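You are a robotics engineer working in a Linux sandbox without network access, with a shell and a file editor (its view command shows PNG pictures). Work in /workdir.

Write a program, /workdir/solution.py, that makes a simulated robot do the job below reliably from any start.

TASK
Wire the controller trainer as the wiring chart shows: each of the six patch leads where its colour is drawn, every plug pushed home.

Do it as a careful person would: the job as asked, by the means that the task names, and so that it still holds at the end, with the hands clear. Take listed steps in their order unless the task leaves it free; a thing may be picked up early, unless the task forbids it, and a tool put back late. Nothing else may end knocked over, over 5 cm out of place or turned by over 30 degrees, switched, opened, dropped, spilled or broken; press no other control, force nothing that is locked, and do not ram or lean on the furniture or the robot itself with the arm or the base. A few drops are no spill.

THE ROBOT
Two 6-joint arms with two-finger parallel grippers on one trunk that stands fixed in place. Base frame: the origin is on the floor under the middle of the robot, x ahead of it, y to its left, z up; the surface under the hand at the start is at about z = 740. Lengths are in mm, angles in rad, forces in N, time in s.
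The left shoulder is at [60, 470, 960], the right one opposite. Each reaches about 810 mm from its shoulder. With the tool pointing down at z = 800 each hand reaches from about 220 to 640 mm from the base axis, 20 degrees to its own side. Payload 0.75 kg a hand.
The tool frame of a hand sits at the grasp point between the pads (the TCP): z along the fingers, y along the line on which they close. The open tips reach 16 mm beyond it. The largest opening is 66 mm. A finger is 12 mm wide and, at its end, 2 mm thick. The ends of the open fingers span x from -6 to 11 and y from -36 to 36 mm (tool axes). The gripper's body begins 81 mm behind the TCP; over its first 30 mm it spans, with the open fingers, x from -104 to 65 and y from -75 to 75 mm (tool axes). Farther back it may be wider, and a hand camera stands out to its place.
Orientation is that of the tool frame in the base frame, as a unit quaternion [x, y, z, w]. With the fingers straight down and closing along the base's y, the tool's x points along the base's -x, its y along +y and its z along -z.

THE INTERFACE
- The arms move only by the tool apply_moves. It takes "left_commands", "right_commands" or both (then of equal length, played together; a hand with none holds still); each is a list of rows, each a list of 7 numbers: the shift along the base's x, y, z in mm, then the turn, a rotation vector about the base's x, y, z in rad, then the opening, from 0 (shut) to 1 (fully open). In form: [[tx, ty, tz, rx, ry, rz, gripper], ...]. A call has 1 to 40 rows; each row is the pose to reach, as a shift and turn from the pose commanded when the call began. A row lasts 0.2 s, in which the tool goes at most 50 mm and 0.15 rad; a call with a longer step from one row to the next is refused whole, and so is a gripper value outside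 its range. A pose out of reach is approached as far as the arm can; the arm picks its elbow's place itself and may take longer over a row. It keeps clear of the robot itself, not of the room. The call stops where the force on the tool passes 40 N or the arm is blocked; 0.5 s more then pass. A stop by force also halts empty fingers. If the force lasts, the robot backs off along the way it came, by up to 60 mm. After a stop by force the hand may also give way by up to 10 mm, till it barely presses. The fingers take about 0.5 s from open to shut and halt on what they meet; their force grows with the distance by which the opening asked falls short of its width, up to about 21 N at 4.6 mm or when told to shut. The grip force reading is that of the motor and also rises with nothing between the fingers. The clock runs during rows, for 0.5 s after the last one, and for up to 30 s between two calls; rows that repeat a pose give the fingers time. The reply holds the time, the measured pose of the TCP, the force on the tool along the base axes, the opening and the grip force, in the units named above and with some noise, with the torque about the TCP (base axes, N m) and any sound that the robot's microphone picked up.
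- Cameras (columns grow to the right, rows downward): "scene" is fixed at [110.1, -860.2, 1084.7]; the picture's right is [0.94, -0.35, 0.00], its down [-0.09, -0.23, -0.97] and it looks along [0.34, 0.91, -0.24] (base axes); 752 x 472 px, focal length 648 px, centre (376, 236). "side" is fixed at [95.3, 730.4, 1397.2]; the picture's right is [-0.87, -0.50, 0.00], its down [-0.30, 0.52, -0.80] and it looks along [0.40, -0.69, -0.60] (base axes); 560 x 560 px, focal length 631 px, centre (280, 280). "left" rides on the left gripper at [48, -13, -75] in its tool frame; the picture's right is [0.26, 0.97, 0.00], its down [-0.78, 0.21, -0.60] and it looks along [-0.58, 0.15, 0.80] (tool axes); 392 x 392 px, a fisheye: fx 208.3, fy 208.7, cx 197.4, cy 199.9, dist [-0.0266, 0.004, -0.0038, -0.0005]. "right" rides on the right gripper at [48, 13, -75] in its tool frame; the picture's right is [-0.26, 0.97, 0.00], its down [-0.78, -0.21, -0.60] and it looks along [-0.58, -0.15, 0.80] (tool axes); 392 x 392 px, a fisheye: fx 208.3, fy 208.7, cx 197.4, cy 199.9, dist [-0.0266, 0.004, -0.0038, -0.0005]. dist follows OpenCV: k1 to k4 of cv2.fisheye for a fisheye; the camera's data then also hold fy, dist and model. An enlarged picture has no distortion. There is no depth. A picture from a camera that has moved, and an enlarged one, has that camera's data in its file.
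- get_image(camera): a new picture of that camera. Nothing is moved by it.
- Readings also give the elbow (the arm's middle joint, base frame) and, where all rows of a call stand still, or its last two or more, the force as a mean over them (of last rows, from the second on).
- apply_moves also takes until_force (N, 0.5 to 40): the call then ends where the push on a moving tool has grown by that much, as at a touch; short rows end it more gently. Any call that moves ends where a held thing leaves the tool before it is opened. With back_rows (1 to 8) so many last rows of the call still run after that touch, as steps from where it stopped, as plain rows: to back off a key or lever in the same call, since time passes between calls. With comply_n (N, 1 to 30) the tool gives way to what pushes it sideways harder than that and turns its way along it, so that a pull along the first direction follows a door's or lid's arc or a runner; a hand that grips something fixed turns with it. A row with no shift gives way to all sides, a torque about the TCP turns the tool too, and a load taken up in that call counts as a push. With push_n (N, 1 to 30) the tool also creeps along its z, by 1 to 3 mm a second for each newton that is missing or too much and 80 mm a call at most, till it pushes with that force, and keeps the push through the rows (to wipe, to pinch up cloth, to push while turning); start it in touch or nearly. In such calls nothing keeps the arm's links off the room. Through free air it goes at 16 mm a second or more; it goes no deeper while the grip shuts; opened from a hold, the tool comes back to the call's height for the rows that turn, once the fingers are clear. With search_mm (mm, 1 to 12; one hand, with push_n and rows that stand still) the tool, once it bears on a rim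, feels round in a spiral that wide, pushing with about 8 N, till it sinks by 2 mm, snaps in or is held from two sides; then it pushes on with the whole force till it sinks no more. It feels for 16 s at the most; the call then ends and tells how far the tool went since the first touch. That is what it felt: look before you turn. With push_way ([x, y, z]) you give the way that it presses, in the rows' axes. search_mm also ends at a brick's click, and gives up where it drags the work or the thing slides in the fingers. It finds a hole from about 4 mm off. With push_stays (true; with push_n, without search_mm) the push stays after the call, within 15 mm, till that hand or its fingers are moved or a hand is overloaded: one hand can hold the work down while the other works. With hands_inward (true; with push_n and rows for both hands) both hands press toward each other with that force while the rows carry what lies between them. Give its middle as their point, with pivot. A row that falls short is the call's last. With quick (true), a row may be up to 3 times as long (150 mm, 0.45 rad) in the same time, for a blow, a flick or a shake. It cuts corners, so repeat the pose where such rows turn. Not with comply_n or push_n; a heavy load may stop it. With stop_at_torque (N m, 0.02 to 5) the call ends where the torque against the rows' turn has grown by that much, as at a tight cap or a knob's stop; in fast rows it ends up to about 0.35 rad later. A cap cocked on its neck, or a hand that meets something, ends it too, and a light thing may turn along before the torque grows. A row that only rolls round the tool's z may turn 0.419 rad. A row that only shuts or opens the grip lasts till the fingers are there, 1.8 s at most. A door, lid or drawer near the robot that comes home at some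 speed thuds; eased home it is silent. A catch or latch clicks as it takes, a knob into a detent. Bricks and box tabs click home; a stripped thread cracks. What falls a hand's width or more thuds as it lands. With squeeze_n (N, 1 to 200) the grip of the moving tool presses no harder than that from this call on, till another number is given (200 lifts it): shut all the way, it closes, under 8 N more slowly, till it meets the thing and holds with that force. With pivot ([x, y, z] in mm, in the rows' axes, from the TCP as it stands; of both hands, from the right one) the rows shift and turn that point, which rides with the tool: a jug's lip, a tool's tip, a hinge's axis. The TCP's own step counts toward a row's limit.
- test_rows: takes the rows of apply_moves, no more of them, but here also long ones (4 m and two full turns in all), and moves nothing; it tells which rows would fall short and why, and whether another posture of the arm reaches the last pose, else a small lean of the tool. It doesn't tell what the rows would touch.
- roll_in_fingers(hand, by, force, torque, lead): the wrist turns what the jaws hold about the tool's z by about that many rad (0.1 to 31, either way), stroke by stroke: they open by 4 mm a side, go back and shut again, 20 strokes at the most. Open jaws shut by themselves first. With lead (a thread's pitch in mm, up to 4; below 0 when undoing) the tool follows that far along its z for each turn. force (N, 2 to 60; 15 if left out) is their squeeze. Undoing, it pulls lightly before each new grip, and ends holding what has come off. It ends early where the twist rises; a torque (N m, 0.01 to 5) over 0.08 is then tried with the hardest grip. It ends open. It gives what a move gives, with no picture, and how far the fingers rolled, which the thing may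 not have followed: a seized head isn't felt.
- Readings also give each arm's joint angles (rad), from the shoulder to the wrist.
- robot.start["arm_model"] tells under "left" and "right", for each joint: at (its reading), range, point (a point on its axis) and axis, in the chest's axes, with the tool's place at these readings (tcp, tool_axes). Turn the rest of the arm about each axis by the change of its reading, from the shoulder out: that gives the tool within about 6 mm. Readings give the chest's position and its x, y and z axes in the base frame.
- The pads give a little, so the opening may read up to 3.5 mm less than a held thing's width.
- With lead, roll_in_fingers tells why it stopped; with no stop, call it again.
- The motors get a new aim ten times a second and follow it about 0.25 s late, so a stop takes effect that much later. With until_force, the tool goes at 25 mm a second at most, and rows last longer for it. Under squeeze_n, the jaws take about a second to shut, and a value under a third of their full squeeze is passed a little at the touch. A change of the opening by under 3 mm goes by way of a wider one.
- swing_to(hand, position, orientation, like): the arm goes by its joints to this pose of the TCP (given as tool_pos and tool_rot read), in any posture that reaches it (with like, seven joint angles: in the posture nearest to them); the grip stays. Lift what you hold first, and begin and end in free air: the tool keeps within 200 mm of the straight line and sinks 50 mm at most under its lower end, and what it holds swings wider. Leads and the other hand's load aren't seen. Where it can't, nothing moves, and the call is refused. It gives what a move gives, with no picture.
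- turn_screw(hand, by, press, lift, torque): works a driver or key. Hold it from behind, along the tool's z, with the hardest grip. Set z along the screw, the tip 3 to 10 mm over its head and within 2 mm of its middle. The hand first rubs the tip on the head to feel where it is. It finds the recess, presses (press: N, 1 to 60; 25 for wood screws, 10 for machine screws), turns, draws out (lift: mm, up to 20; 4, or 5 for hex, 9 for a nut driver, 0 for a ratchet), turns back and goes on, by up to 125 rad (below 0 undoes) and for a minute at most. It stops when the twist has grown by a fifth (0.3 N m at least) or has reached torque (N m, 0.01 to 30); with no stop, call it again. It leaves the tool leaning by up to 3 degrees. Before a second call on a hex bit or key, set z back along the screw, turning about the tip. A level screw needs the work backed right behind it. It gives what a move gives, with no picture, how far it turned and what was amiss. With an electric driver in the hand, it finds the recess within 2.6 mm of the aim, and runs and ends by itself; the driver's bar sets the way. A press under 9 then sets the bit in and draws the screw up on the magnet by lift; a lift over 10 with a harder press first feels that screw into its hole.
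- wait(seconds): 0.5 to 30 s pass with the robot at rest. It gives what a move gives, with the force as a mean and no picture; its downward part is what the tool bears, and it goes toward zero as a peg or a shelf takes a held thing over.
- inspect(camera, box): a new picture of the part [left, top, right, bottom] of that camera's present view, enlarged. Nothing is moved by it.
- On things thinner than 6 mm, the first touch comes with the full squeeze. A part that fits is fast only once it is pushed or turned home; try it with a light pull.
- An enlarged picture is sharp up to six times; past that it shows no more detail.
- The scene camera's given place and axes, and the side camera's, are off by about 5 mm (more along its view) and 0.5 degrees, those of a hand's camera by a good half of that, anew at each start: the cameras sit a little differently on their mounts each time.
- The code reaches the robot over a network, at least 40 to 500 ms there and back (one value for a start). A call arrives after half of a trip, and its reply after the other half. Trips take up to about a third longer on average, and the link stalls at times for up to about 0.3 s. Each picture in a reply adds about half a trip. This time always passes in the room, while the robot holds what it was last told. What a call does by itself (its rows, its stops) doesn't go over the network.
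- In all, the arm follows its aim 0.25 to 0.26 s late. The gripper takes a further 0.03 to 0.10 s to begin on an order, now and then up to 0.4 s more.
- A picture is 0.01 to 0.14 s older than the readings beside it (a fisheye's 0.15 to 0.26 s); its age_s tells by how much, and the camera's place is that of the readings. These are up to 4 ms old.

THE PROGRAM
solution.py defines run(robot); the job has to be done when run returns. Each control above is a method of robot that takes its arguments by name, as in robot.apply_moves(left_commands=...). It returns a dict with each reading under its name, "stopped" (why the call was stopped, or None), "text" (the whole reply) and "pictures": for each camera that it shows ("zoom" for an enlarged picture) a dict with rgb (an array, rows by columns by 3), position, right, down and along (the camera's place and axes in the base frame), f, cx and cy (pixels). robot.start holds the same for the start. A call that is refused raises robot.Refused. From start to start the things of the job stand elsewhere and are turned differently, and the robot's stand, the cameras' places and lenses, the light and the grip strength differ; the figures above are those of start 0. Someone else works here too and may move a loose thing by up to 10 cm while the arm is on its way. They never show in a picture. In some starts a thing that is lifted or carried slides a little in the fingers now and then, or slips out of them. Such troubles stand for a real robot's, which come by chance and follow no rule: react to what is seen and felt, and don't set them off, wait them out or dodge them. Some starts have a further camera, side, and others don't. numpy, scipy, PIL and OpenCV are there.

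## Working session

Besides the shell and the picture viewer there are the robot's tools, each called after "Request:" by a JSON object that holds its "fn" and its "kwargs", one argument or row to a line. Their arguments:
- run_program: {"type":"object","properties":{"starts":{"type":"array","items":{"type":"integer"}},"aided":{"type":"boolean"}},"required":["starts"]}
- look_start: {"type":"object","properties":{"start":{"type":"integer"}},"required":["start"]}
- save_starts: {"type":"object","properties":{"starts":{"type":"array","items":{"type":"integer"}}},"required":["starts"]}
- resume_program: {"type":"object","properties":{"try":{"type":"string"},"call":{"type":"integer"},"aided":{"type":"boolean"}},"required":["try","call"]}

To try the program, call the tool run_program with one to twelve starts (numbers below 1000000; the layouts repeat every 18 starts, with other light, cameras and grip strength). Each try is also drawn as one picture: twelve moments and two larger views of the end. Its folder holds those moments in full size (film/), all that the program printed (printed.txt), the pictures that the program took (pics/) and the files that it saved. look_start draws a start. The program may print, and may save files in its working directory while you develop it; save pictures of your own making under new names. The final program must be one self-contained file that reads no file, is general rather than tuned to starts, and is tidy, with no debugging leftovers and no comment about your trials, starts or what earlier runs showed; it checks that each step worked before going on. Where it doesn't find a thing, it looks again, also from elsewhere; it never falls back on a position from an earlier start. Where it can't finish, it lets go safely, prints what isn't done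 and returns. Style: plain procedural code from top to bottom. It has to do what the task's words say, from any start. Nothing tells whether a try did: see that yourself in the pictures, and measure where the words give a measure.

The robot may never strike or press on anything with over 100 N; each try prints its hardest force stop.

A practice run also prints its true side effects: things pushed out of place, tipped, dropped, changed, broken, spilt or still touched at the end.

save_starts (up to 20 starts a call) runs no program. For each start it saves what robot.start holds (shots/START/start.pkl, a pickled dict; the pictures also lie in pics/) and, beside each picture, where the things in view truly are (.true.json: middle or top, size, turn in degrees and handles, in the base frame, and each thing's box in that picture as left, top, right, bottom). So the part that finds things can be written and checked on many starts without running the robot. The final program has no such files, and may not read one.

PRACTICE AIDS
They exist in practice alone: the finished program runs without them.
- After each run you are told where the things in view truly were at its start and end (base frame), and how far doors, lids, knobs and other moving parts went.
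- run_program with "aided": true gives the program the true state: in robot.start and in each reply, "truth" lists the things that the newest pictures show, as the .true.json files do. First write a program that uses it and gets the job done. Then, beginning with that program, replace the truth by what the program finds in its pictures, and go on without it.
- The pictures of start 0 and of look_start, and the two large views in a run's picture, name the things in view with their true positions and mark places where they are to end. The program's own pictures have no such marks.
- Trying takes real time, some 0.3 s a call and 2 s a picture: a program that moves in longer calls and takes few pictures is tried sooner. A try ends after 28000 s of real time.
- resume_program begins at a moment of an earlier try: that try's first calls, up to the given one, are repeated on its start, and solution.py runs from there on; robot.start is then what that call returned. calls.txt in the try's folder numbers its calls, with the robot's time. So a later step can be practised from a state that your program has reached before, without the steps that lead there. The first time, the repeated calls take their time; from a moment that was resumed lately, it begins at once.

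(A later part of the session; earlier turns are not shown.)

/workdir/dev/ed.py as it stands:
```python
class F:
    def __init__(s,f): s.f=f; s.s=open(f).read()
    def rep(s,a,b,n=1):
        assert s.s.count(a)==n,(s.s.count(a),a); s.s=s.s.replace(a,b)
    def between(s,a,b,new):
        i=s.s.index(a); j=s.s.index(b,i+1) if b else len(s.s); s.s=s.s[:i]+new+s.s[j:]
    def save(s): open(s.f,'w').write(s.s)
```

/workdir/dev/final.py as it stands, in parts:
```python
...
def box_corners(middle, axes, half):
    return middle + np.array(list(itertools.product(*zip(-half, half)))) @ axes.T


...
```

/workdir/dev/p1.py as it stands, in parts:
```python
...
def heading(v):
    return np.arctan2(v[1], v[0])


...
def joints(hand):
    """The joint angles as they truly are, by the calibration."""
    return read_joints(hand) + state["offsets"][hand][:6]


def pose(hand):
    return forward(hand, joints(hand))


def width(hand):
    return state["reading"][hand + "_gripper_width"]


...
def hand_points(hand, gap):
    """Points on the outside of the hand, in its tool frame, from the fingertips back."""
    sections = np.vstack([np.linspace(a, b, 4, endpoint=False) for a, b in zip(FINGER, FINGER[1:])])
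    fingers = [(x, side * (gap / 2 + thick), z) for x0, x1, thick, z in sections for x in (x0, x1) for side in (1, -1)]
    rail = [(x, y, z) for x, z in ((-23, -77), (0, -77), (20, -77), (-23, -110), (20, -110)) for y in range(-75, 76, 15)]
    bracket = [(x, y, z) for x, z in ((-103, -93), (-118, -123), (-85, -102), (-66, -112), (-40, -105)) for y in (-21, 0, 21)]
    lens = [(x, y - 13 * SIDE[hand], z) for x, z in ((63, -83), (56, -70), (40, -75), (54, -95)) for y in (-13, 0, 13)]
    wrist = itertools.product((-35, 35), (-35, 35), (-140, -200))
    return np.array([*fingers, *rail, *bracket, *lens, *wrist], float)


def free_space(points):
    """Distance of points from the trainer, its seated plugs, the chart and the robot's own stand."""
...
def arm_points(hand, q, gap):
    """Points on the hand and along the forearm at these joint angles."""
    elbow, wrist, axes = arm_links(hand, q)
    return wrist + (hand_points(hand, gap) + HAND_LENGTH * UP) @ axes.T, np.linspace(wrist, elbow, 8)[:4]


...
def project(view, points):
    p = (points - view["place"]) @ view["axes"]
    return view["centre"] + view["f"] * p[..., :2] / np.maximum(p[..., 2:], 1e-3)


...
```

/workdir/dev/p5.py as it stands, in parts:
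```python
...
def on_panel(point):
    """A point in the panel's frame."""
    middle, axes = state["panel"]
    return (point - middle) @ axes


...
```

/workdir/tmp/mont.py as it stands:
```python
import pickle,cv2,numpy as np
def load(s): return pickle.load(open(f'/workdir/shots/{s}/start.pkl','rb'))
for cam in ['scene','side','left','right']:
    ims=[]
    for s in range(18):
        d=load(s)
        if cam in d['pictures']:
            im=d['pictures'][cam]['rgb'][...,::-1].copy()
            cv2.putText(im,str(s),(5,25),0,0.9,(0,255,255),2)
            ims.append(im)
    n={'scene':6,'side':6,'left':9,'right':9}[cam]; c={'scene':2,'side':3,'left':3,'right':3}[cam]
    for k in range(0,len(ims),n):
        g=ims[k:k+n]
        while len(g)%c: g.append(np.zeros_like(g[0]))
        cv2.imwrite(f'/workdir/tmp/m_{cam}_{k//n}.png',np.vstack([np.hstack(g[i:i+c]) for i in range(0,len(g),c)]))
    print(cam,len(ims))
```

```bash
cd /workdir/dev; cat c1.py; echo -----; cat c3.py; echo -----; cat replay.py; echo -----; cat rec.py; echo ----; cat tr2.py
```

```text
from p6 import *
import pickle,glob,re,time,sys
np.set_printoptions(precision=1,suppress=True,linewidth=200)
run='/workdir/runs/024_start66'
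state.update(pickle.load(open(run+'/state_339.pkl','rb')))
for k in (67,69,73,75,83,85,89,91):
    view,_,_=pickle.load(open(f'{run}/dbg/{k:03d}.pkl','rb')); m,a=state['panel']; t=time.time(); out=[]
    for dx,dy in itertools.product(range(-16,17,8),repeat=2):
        mm,aa,sh=fit_rings(view,m+[dx,dy,0],a,reaches=(5,3,2),stiff=0.05)
        out.append((sh.sum(),sh[1],dx,dy,mm+aa@SOCKETS[1]-socket_place(1),np.degrees(turn_of(aa@a.T))))
    out.sort(key=lambda o:-o[0]); print(k,round(time.time()-t,1),view['read'].round(2))
    for o in out[:3]: print('    ',*o)
-----
import sys; sys.path.insert(0,'/workdir/dev/bak24')
import p2
from p2 import *
sys.path.append('/workdir/dev')
from replay import Replay
import pickle
np.set_printoptions(precision=1,suppress=True,linewidth=200)
orig=p2.locate_panel; views=[]
def lp(view,*a):
    r=orig(view,*a); views.append((view,r))
    if V: print('  ',view['hand'],r[0],np.degrees(turn_of(r[1])),r[2].round(1),round(r[3],2),view['read'].round(2).tolist())
    return r
p2.locate_panel=lp
V=len(sys.argv)<3
for run in sys.argv[1:]:
    views.clear(); r=Replay(run); begin(r)
    try:
        for h in SIDE: feel_friction(h)
        ok=find_trainer() or find_trainer()
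    except Exception as e: print(run,'diverged',repr(e)); continue
    print(run,ok,r.n,state['panel'][0],*[np.r_[1000*o[:6],o[6:]] for o in state['offsets'].values()])
    m,a=state['panel']; res=[]
    for hand,read,sockets,d in state['sightings']:
        eye,cam=camera_pose(hand,read,state['offsets'][hand]); res.append(f"{hand[0]}{len(sockets)}:{np.sqrt((np.cross(m+SOCKETS[sockets]@a.T-eye,d@cam.T)**2).sum(1).mean()):.1f}")
    print('     ',*res)
    pickle.dump((state['sightings'],state['panel']),open(f'/workdir/tmp/sight_{run}.pkl','wb'))
-----
import pickle,json,cv2,glob,numpy as np
class Replay:
    Refused=KeyError
    def __init__(s,run):
        s.d=glob.glob(f'/workdir/runs/{run}')[0]; st,s.calls=pickle.load(open(s.d+'/calls.pkl','rb')); s.n=0; s.z=sorted(int(f.split('/')[-1].split('_')[0]) for f in glob.glob(s.d+'/pics/*_zoom.png'))
        s.start=dict(st,pictures={h:s.pic(0,h) for h in('left','right')})
    def pic(s,n,name):
        f=f'{s.d}/pics/{n:03d}_{name}'; return dict(json.load(open(f+'.json')),rgb=cv2.imread(f+'.png')[...,::-1].copy())
    def __getattr__(s,name):
        def f(**kw):
            nm,k,r=s.calls[s.n]; s.n+=1; assert nm==name,(s.n,nm,name)
            return dict(r,pictures={'zoom':s.pic(s.z.pop(0),'zoom')}) if name=='inspect' else r
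        return f
-----
import pickle, numpy as np, cv2, os, time
np.set_printoptions(precision=1,suppress=True,linewidth=250)
class Rec:
    def __init__(s,robot): s.r=robot; s.start=robot.start; s.Refused=robot.Refused; s.log=[]; s.truth=robot.start.get('truth'); s.n=0; s.k=0; s.t=0; s.cams={c:dict({k:x for k,x in v.items() if k!='rgb'},size=v['rgb'].shape[:2]) for c,v in robot.start.get('pictures',{}).items() if c in('scene','side')}
    def __getattr__(s,name):
        def f(**kw):
            r=getattr(s.r,name)(**kw); s.n+=1; s.t=r.get('time_s',s.t)
            s.log.append((name,kw,{k:v for k,v in r.items() if k!='pictures'}))
            if r.get('truth'): s.truth=r['truth']
            if r.get('stopped'): s.logger('STOPPED',r['stopped'])
            return r
        return f
    def logger(s,*a,view=None,plug=None,panel=None):
        import p3
        tag=''
        if view is not None:
            s.k+=1; tag=f' #{s.k}'; os.makedirs('dbg',exist_ok=True)
            pickle.dump((view,plug,panel),open(f'dbg/{s.k:03d}.pkl','wb'))
        for n in p3.state['note']: a=a+('NOTE',n)
        p3.state['note'].clear()
        with open('log.txt','a') as f: print(f'[{s.n} {s.t:.0f}s{tag}]',*a,file=f)
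    def height(s,socket):
        import p5
        p=p5.socket_place(socket); T=[t for t in s.truth or [] if t['name']==p5.state['seated'][socket]+' plug' and p5.length(np.array(t['centre'])-p-[0,0,15])<25]
        return round((sum(T[0]['foot_top_z'])+T[0]['centre'][2]-776-833-805)/3,1)+.01 if T else None
    def snap(s,name):
        import p3
        p3.state['cams']=s.cams
        pickle.dump({k:v for k,v in p3.state.items() if k not in('robot','reading','logger','views','sightings')},open(f'state_{s.n}.pkl','wb')); s.logger('=====',name)
    def shot(s,label):
        import p3
        m=p3.state['panel'][0]; ims=[]
        for cam in ('scene','side'):
            c=s.cams.get(cam)
            if not c: continue
            d=m+[-20,0,10]-np.array(c['position']); z=d@c['along']; u,v=c['cx']+c['f']*(d@c['right'])/z,c['cy']+c['f']*(d@c['down'])/z; h=c['f']*250/z
            H,W=c['size']; box=[max(0,int(u-h)),max(0,int(v-h*.7)),min(W,int(u+h)),min(H,int(v+h*.7))]
            im=s.inspect(camera=cam,box=box)['pictures']['zoom']['rgb'][...,::-1]; os.makedirs('dbg',exist_ok=True); cv2.imwrite(f'dbg/shot_{s.n:04d}_{cam}_{label}.jpg',im)
    def save(s): pickle.dump(({k:v for k,v in s.start.items() if k!='pictures'},s.log),open('calls.pkl','wb'))
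def restore(robot):
    """when resumed: load the state saved at the same robot time in an earlier run of this start"""
    import p3,glob
    t=robot.start.get('time_s',99)
    if t<1: return False
    start=os.getcwd().split('_start')[1]; want=open('/workdir/dev/resume.txt').read().split()
    f=[f'/workdir/runs/{w.split(":")[0]}/state_{w.split(":")[1]}.pkl' for w in want if w.split(':')[0].endswith('_start'+start)][0]
    p3.state.update(pickle.load(open(f,'rb'))); robot.n=int(f.split('state_')[1][:-4]); robot.t=t
    import json
    cams={c:json.load(open(g)) for c in ('left','right','scene','side') for g in glob.glob(os.path.dirname(f)+f'/pics/000_{c}.json')}
    if 'left' not in p3.state['lens']: p3.state['lens']={h:([cams[h]['cx'],cams[h]['cy']],cams[h]['f'],392) for h in ('left','right')}
    if 'cams' in p3.state: robot.cams=p3.state['cams']
    else: robot.cams={c:dict(v,size=(472,752) if c=='scene' else (560,560)) for c,v in cams.items() if c in('scene','side')}; p3.state['cams']=robot.cams
    p3.state['reading']=robot.wait(seconds=0.5)
    return True
----
import sys,pickle,glob
from p1 import *
np.set_printoptions(precision=1,suppress=True,linewidth=220)
st,log=pickle.load(open(f'/workdir/runs/{sys.argv[1]}/calls.pkl','rb'))
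col=sys.argv[2]
for i in range(int(sys.argv[3])-1,min(len(log),int(sys.argv[4]))):
    name,kw,r=log[i]
    h='left' if 'left_commands' in kw else 'right' if 'right_commands' in kw else None
    T=[t for t in r.get('truth',[]) if t['name']==col+' plug' and t['centre'][2]>770]
    s=' '.join(f"{np.array(t['centre']).astype(int)} t{t['tilt']} {t['foot_top_z']}" for t in T)
    if h: print(i+1,h[0],len(kw[h+'_commands']),np.array(kw[h+'_commands'][-1][:3]),np.array(r[h+'_tool_pos']),np.array(r[h+'_ft_force']).round(),r[h+'_gripper_width'],r.get('heard',''),r.get('stopped') or '',s)
```

```bash
cd /workdir/dev; python tr2.py 024_start62 yellow 146 153 | cut -c1-260; grep -n -i "stop" ../runs/024_start62/log.txt | head; grep -n -i "stop" ../runs/024_start64/log.txt | head
```

```text
146 l 7 [ 15.5  -2.9 -15.1] [370.8 126.5 781.9] [-1.  2. -0.] 20.1   [513 -42 805] t0 [776.0, 833.0]
148 l 7 [ 16.7  -9.1 -14.9] [384.7 117.1 769.1] [-8.  6.  7.] 17.7   [513 -42 805] t0 [776.0, 833.0]
150 l 2 [0. 0. 0.] [384.4 117.8 769. ] [-13.  12.  10.] 19.0   [513 -42 805] t0 [776.0, 833.0]
151 l 8 [ 18.2   9.  -13.2] [389.3 117.8 763.6] [-1.  2.  0.] 21.1  stopped in row 6 (left hand): the force on the tool passed its limit at 42 N (the readings are from after the stop); the commanded pose is now the measured one [515 -44 805] t0 [776.0, 833.0]
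152 l 9 [-24.9  -7.5  42.4] [365.7 108.6 805.1] [ 1. -3. -1.] 23.1   [515 -44 805] t0 [776.0, 833.0]
45:[151 391s] STOPPED stopped in row 6 (left hand): the force on the tool passed its limit at 42 N (the readings are from after the stop); the commanded pose is now the measured one
287:[655 1380s] STOPPED stopped in row 4 (right hand): the held thing left the tool; the commanded pose is now the measured one
37:[143 373s] STOPPED stopped in row 6 (left hand): the force on the tool passed its limit at 43 N (the readings are from after the stop); the commanded pose is now the measured one
```

```bash
cd /workdir/dev; sed -n 36,52p ../runs/024_start62/log.txt | cut -c1-260; echo; sed -n 30,44p ../runs/024_start64/log.txt | cut -c1-260; cat dbg.py; cat mont.py; python tr2.py 024_start64 yellow 134 145 | cut -c1-200
```

```text
[128 345s #17] confirm yellow 0.69 [459.2  96.1 749.8] -6.0 pitch 18.0 slid -2.9
[131 352s] down [1.7 1.  1.5] [-0.   0.3  0.2] [-0.9, 3.5, -0.1] grasp [ 90. 180. -17.  10.] 0 pinch 0 NOTE 3.7 NOTE 1.3 NOTE 4.0
[132 353s] grip 10.9 [34.  -0.  11.5] 90.0
[135 362s] laid 10.9 [418.8 128.8 752.6]
[140 369s] ===== yellow 1 1
[143 372s #18] confirm yellow 0.98 [420.5 130.9 745.4] 45.0 pitch -0.0 slid 0.4
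[143 372s] plan yellow 8 {'left': 0.3, 'right': 0.2} 4.1 0 left [ 51. 180. -17. -19.]
[147 383s #19] confirm yellow 0.92 [419.7 131.9 745.6] 44.0 pitch 1.0 slid -0.9
[149 386s #20] confirm yellow 0.98 [420.2 131.9 745.5] 44.0 pitch -0.0 slid 0.5
[151 391s] STOPPED stopped in row 6 (left hand): the force on the tool passed its limit at 42 N (the readings are from after the stop); the commanded pose is now the measured one
[151 391s] down [-15.6   2.9  14.9] [ 0.6 -0.4  1.5] [-0.8, 1.8, 0.1] grasp [ 51. 180.  -9. -19.] 0 pinch 0 NOTE 17.7
[151 391s] lost 21.1
[155 396s] ===== yellow 2 1
[158 404s #21] tracked [ 1.9 -1.7  0.5] [-0.3  0.1 -0.5] 8.2 0.95
[161 408s #22] confirm yellow 0.94 [419.5 131.4 745.5] 48.0 pitch -0.0 slid 0.4
[161 408s] plan yellow 8 {'left': 0.3, 'right': 0.2} 6.6 0 left [ 51. 180. -17. -19.]
[161 408s] move left [115.   0.   0.   0.] [322.9  22.2 745.4] 80.0 []

[124 338s] grip 11.4 [33.4  0.   5.2] 90.0
[127 347s] laid 11.4 [389.8 194.2 754.1]
[132 353s] ===== yellow 1 1
[135 357s #15] confirm yellow 0.94 [390.7 194.8 745.2] 38.0 pitch 0.0 slid 0.3
[135 357s] plan yellow 8 {'left': 0.2, 'right': 0.2} 3.0 0 left [ 51. 180.  -9. -19.]
[139 366s #16] confirm yellow 0.94 [391.7 195.8 745.2] 38.0 pitch -0.0 slid 0.1
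[141 369s #17] confirm yellow 0.96 [391.7 195.5 745.2] 39.0 pitch -0.0 slid -0.2
[143 373s] STOPPED stopped in row 6 (left hand): the force on the tool passed its limit at 43 N (the readings are from after the stop); the commanded pose is now the measured one
[143 373s] down [-4.1  4.8 17.1] [0.4 0.4 0.4] [0.2, -1.0, -1.1] grasp [ 51. 180.   0. -19.] 0 pinch 0 NOTE 12.0
[143 373s] lost 24.6
[147 377s] ===== yellow 2 1
[149 382s #18] tracked [-0.5 -0.1  0.3] [ 0.2  0.8 -0. ] 9.0 0.97
[152 388s #19] confirm yellow 0.96 [390.4 195.2 745.3] 38.0 pitch 0.0 slid 0.3
[152 388s] plan yellow 8 {'left': 0.2, 'right': 0.2} 5.4 0 left [ 51. 180.  -9. -19.]
[152 388s] move left [115.   0.   0.   0.] [293.4  89.9 745.2] 80.0 []
# usage: dbg.py run_start k1 k2 ... | run_start shots [camera]
import sys,glob,pickle
from p3 import *
run=glob.glob(f'/workdir/runs/{sys.argv[1]}*')[0]; ims=[]
if sys.argv[2]=='shots':
    fs=sorted(glob.glob(run+'/dbg/shot*'+(sys.argv[3] if len(sys.argv)>3 else '')+'*'))
    if len(sys.argv)>4: fs=fs[int(sys.argv[4]):int(sys.argv[5])]
    for f in fs:
        im=cv2.resize(cv2.imread(f),(520,364),interpolation=cv2.INTER_AREA); cv2.putText(im,f.split('shot_')[1][:-4],(3,14),0,.5,(0,255,255),1); ims.append(im)
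    n=3
else:
    ks=[k for a in sys.argv[2:] for k in (range(int(a.split('-')[0]),int(a.split('-')[-1])+1))]
    for k in ks:
        view,plug,panel=pickle.load(open(f'{run}/dbg/{k:03d}.pkl','rb')); im=view['rgb'][...,::-1].copy(); P=[]
        if plug is not None: P=plug_outline(*plug,view['place'],57)[0]
        if panel is not None: P=np.vstack([panel[0]+around(s,9)@panel[1].T for s in SOCKETS])
        if len(P):
            for p in project(view,P): cv2.circle(im,tuple(np.clip(p,-999,999).astype(int)),1,(255,0,255),-1)
        cv2.putText(im,str(k),(3,14),0,.5,(0,255,255),1); ims.append(im)
    n=4
while len(ims)%n and len(ims)>n: ims.append(ims[0]*0)
cv2.imwrite('/workdir/tmp/a.png',np.vstack([np.hstack(ims[i:i+n]) for i in range(0,len(ims),n)]))
import cv2,glob,numpy as np,pickle,sys
from p3 import *
ims=[]
for a in sys.argv[2:]:
    s,k=a.split(':'); run=f'/workdir/runs/{sys.argv[1]}_start{s}'
    if k.isdigit():
        view,plug,panel=pickle.load(open(f'{run}/dbg/{int(k):03d}.pkl','rb')); im=view['rgb'][...,::-1].copy(); P=[]
        if plug is not None: P=plug_outline(*plug,view['place'],57)[0][::2]
        if panel is not None: P=np.vstack([panel[0]+around(q,9)@panel[1].T for q in SOCKETS])
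        for p in (project(view,P) if len(P) else []): cv2.circle(im,tuple(np.clip(p,-999,999).astype(int)),1,(255,0,255),-1)
    else:
        im=cv2.imread(sorted(glob.glob(f'{run}/dbg/shot*{k}*'))[-1]); h,w=im.shape[:2]; im=cv2.resize(im,(392,int(392*h/w)),interpolation=cv2.INTER_AREA)[:392]; im=np.vstack([im,np.zeros((392-len(im),392,3),np.uint8)])
    cv2.putText(im,a,(3,14),0,.5,(0,255,255),1); ims.append(im)
while len(ims)%4 and len(ims)>4: ims.append(ims[0]*0)
cv2.imwrite('/workdir/tmp/a.png',np.vstack([np.hstack(ims[i:i+4]) for i in range(0,len(ims),4)]))
136 l 2 [0. 0. 0.] [369.5 193.2 962.3] [ 1. -2. -1.] 22.6   [488  35 805] t1 [776.0, 833.0]
137 l 19 [  -8.9   -2.3 -142.2] [358.7 193.3 818.2] [ 0. -1. -1.] 22.6   [488  35 805] t1 [776.0, 833.0]
138 l 7 [  8.8  -1.6 -16.8] [366.6 193.1 802.4] [ 0.  0. -1.] 22.6   [488  35 805] t1 [776.0, 833.0]
140 l 7 [  8.8  -2.  -20.6] [375.  193.  780.5] [-2.  2. -1.] 22.6   [488  35 805] t1 [776.0, 833.0]
142 l 2 [0. 0. 0.] [375.7 192.4 781.3] [-1.  2. -1.] 25.6   [488  35 805] t1 [776.0, 833.0]
143 l 8 [  8.1   1.2 -16.9] [377.5 194.9 774.5] [ 0. -1. -1.] 24.6  stopped in row 6 (left hand): the force on the tool passed its limit at 43 N (the readings are from after the stop); the commanded p
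144 l 10 [-13.1  -4.2  49.4] [363.8 189.6 827.9] [ 1. -2.  0.] 26.4   [488  35 805] t1 [776.0, 833.0]
```

```bash
cd /workdir/dev; cat > f1.py <<'E'
from p6 import *
import pickle,sys,glob
np.set_printoptions(precision=1,suppress=True,linewidth=200)
for run,st,calls in (('024_start62',140,(145,146,148,150,151)),('024_start64',132,(138,140,142,143))):
    state.update(pickle.load(open(f'/workdir/runs/{run}/state_{st}.pkl','rb')))
    _,log=pickle.load(open(f'/workdir/runs/{run}/calls.pkl','rb'))
    print(run,state['panel'][0],np.degrees(heading(state['panel'][1][:,0])),state['seated'])
    for c in calls:
        state['reading']=log[c-1][2]
        pts,fore=arm_points('left',joints('left'),width('left')); f=free_space(pts); k=np.argsort(f)[:3]
        print(c,pose('left')[0],on_panel(pose('left')[0]),np.degrees(heading(pose('left')[1][:,2])).round(),[(hand_points('left',width('left'))[i].round().tolist(),f[i].round(1),on_panel(pts[i]).round().tolist()) for i in k],free_space(fore).min().round(),state['reading']['left_ft_force'],state['reading']['left_wrist_torque'],joints('left'))
E
python f1.py; python mont.py 024 62:19 62:20 64:16 64:17 62:side_yellow1 62:side_yellow2 64:scene_yellow1 64:scene_yellow2
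```

```text
024_start62 [471.2 -55.4 789.4] 0.7542584819236163 {2: 'yellow'}
145 [364.  126.2 805.6] [-104.8  183.    16.2] 6.0 [([-118.0, -21.0, -123.0], np.float64(25.0), [-269.0, 135.0, 27.0]), ([-118.0, 0.0, -123.0], np.float64(33.6), [-261.0, 117.0, 34.0]), ([-6.0, 15.0, 7.0], np.float64(37.0), [-98.0, 168.0, 12.0])] 129.0 [0.6, -0.9, -0.4] [-0.05, 0.03, 0.02] [ 1.1  0.5  1.9 -1.1  0.8 -0.6]
146 [377.5 124.5 788.7] [-91.3 181.1  -0.6] 6.0 [([-12.0, 20.0, -10.0], np.float64(26.3), [-97.0, 158.0, 5.0]), ([-13.0, 21.0, -14.0], np.float64(26.5), [-100.0, 156.0, 8.0]), ([-10.0, 18.0, -6.0], np.float64(26.8), [-95.0, 160.0, 3.0])] 123.0 [-0.9, 1.5, -0.2] [0.02, 0.03, 0.05] [ 1.1  0.6  1.9 -1.2  0.7 -0.6]
148 [392.2 118.4 776.2] [-76.6 174.8 -13.2] 25.0 [([-16.0, 23.0, -26.0], np.float64(9.3), [-94.0, 141.0, -3.0]), ([-18.0, 25.0, -31.0], np.float64(9.7), [-96.0, 139.0, 0.0]), ([-15.0, 22.0, -22.0], np.float64(10.4), [-91.0, 144.0, -5.0])] 145.0 [-8.2, 6.2, 6.8] [-0.3, -0.07, -0.41] [ 1.1  0.7  1.6 -0.8  1.  -1.1]
150 [391.9 119.1 776.1] [-76.9 175.5 -13.3] 26.0 [([-16.0, 24.0, -26.0], np.float64(9.3), [-94.0, 141.0, -3.0]), ([-18.0, 25.0, -31.0], np.float64(9.7), [-96.0, 139.0, -0.0]), ([-15.0, 23.0, -22.0], np.float64(10.5), [-91.0, 144.0, -5.0])] 145.0 [-13.2, 12.3, 9.5] [-0.63, -0.08, -0.75] [ 1.1  0.7  1.6 -0.8  1.  -1.1]
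151 [396.4 117.7 770.4] [-72.5 174.  -18.9] 16.0 [([-18.0, 26.0, -31.0], np.float64(6.6), [-93.0, 138.0, -3.0]), ([-16.0, 25.0, -26.0], np.float64(6.9), [-90.0, 141.0, -6.0]), ([-19.0, 28.0, -35.0], np.float64(8.2), [-96.0, 136.0, -0.0])] 133.0 [-0.8, 1.8, 0.1] [-0.05, -0.03, -0.07] [ 1.1  0.7  1.7 -1.   0.8 -0.9]
024_start64 [444.6  11.2 789.1] 0.5079749957900036 {2: 'yellow'}
138 [363.5 189.5 798.7] [-79.5 179.    9.5] 9.0 [([-118.0, -21.0, -123.0], np.float64(21.0), [-247.0, 147.0, 28.0]), ([-12.0, 21.0, -10.0], np.float64(24.6), [-87.0, 155.0, 13.0]), ([-13.0, 22.0, -14.0], np.float64(24.6), [-90.0, 153.0, 16.0])] 133.0 [0.3, 0.1, -0.6] [-0.06, 0.06, -0.04] [ 1.   0.5  2.1 -1.2  0.7 -0.7]
140 [372.2 189.2 776.6] [-70.8 178.6 -12.5] 20.0 [([-18.0, 27.0, -31.0], np.float64(9.6), [-93.0, 142.0, 0.0]), ([-19.0, 28.0, -35.0], np.float64(10.3), [-96.0, 140.0, 3.0]), ([-16.0, 26.0, -26.0], np.float64(10.7), [-90.0, 145.0, -2.0])] 125.0 [-1.7, 2.2, -0.6] [-0.1, 0.0, -0.06] [ 1.   0.6  2.  -1.1  0.8 -0.9]
142 [372.9 188.6 777.4] [-70.1 178.1 -11.7] 20.0 [([-18.0, 29.0, -31.0], np.float64(7.3), [-92.0, 140.0, 1.0]), ([-16.0, 27.0, -26.0], np.float64(8.6), [-89.0, 143.0, -2.0]), ([-19.0, 30.0, -35.0], np.float64(8.6), [-95.0, 138.0, 3.0])] 125.0 [-0.6, 1.5, -0.6] [-0.07, 0.05, -0.1] [ 1.   0.6  2.  -1.1  0.8 -0.9]
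143 [374.7 191.2 770.5] [-68.3 180.6 -18.6] 20.0 [([-19.0, 29.0, -35.0], np.float64(8.7), [-94.0, 141.0, -4.0]), ([-18.0, 28.0, -31.0], np.float64(9.5), [-91.0, 143.0, -7.0]), ([-21.0, 30.0, -41.0], np.float64(11.1), [-98.0, 138.0, -1.0])] 120.0 [0.2, -1.0, -1.1] [-0.02, -0.04, 0.0] [ 1.   0.6  2.  -1.1  0.8 -0.9]
```

View /workdir/tmp/a.png

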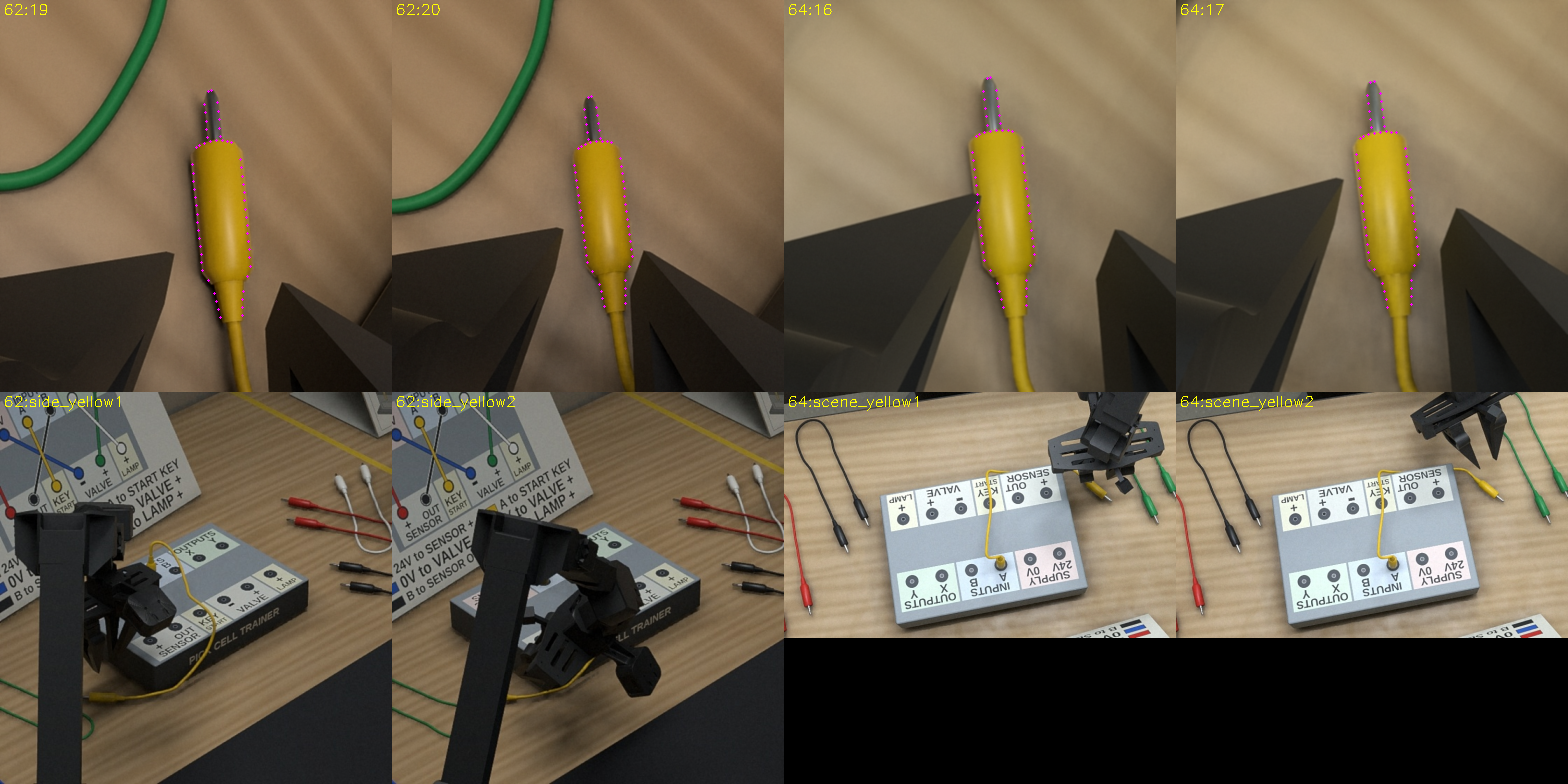

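```bash
cd /workdir/dev; python - <<'E'
from ed import F
f=F('p1.py')
f.rep('''    rail = [(x, y, z) for x, z in ((-23, -77)''','''    backs = [(x, side * (gap / 2 + thick), z) for x0, x1, thick, z in sections[6::2]
             for x in np.linspace(x0, x1, 5)[1:-1] for side in (1, -1)]
    rail = [(x, y, z) for x, z in ((-23, -77)''')
f.rep('[*fingers, *rail,','[*fingers, *backs, *rail,')
f.save()
E
python f1.py | cut -c1-230
```

```text
024_start62 [471.2 -55.4 789.4] 0.7542584819236163 {2: 'yellow'}
145 [364.  126.2 805.6] [-104.8  183.    16.2] 6.0 [([-118.0, -21.0, -123.0], np.float64(25.0), [-269.0, 135.0, 27.0]), ([-118.0, 0.0, -123.0], np.float64(33.6), [-261.0, 117.0, 34.0]), ([-6.0, 15.0, 7.0], np.float64(37.0), [-98.0
146 [377.5 124.5 788.7] [-91.3 181.1  -0.6] 6.0 [([-12.0, 20.0, -10.0], np.float64(26.3), [-97.0, 158.0, 5.0]), ([-13.0, 21.0, -14.0], np.float64(26.5), [-100.0, 156.0, 8.0]), ([-10.0, 18.0, -6.0], np.float64(26.8), [-95.0, 160.0,
148 [392.2 118.4 776.2] [-76.6 174.8 -13.2] 25.0 [([-16.0, 23.0, -26.0], np.float64(9.3), [-94.0, 141.0, -3.0]), ([-18.0, 25.0, -31.0], np.float64(9.7), [-96.0, 139.0, 0.0]), ([-15.0, 22.0, -22.0], np.float64(10.4), [-91.0, 144.0,
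150 [391.9 119.1 776.1] [-76.9 175.5 -13.3] 26.0 [([-16.0, 24.0, -26.0], np.float64(9.3), [-94.0, 141.0, -3.0]), ([-18.0, 25.0, -31.0], np.float64(9.7), [-96.0, 139.0, -0.0]), ([-15.0, 23.0, -22.0], np.float64(10.5), [-91.0, 144.0
151 [396.4 117.7 770.4] [-72.5 174.  -18.9] 16.0 [([-18.0, 26.0, -31.0], np.float64(6.6), [-93.0, 138.0, -3.0]), ([-16.0, 25.0, -26.0], np.float64(6.9), [-90.0, 141.0, -6.0]), ([-19.0, 28.0, -35.0], np.float64(8.2), [-96.0, 136.0,
024_start64 [444.6  11.2 789.1] 0.5079749957900036 {2: 'yellow'}
138 [363.5 189.5 798.7] [-79.5 179.    9.5] 9.0 [([-118.0, -21.0, -123.0], np.float64(21.0), [-247.0, 147.0, 28.0]), ([-12.0, 21.0, -10.0], np.float64(24.6), [-87.0, 155.0, 13.0]), ([-13.0, 22.0, -14.0], np.float64(24.6), [-90.0, 
140 [372.2 189.2 776.6] [-70.8 178.6 -12.5] 20.0 [([-18.0, 27.0, -31.0], np.float64(9.6), [-93.0, 142.0, 0.0]), ([-19.0, 28.0, -35.0], np.float64(10.3), [-96.0, 140.0, 3.0]), ([-16.0, 26.0, -26.0], np.float64(10.7), [-90.0, 145.0,
142 [372.9 188.6 777.4] [-70.1 178.1 -11.7] 20.0 [([-18.0, 29.0, -31.0], np.float64(7.3), [-92.0, 140.0, 1.0]), ([-16.0, 27.0, -26.0], np.float64(8.6), [-89.0, 143.0, -2.0]), ([-19.0, 30.0, -35.0], np.float64(8.6), [-95.0, 138.0, 
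143 [374.7 191.2 770.5] [-68.3 180.6 -18.6] 20.0 [([-19.0, 29.0, -35.0], np.float64(8.7), [-94.0, 141.0, -4.0]), ([-18.0, 28.0, -31.0], np.float64(9.5), [-91.0, 143.0, -7.0]), ([-8.0, 29.0, -35.0], np.float64(9.7), [-86.0, 143.0, 
```

```bash
cd /workdir/dev; cat > f2.py <<'E'
from p6 import *
import pickle,sys,glob
ims=[]
for run,ks in (('024_start62',(21,)),('024_start64',(18,))):
    for k in ks:
        view,plug,panel=pickle.load(open(f'/workdir/runs/{run}/dbg/{k:03d}.pkl','rb')); im=cv2.resize(view['rgb'][...,::-1].copy(),None,fx=2,fy=2)
        m,a=panel
        for p in project(view,box_corners(m+a@TRAINER_MIDDLE,a,TRAINER_HALF)): cv2.circle(im,tuple((2*p).astype(int)),3,(255,0,255),-1)
        ims.append(im)
cv2.imwrite('/workdir/tmp/a.png',np.hstack(ims))
E
python f2.py; python - <<'E'
import json,glob
for t in json.load(open(glob.glob('/workdir/shots/8/pics/*scene.true.json')[0])): 
    if 'plug' not in str(t.get('name') if isinstance(t,dict) else t): print(t)
E
```

```text
time_s
things
```

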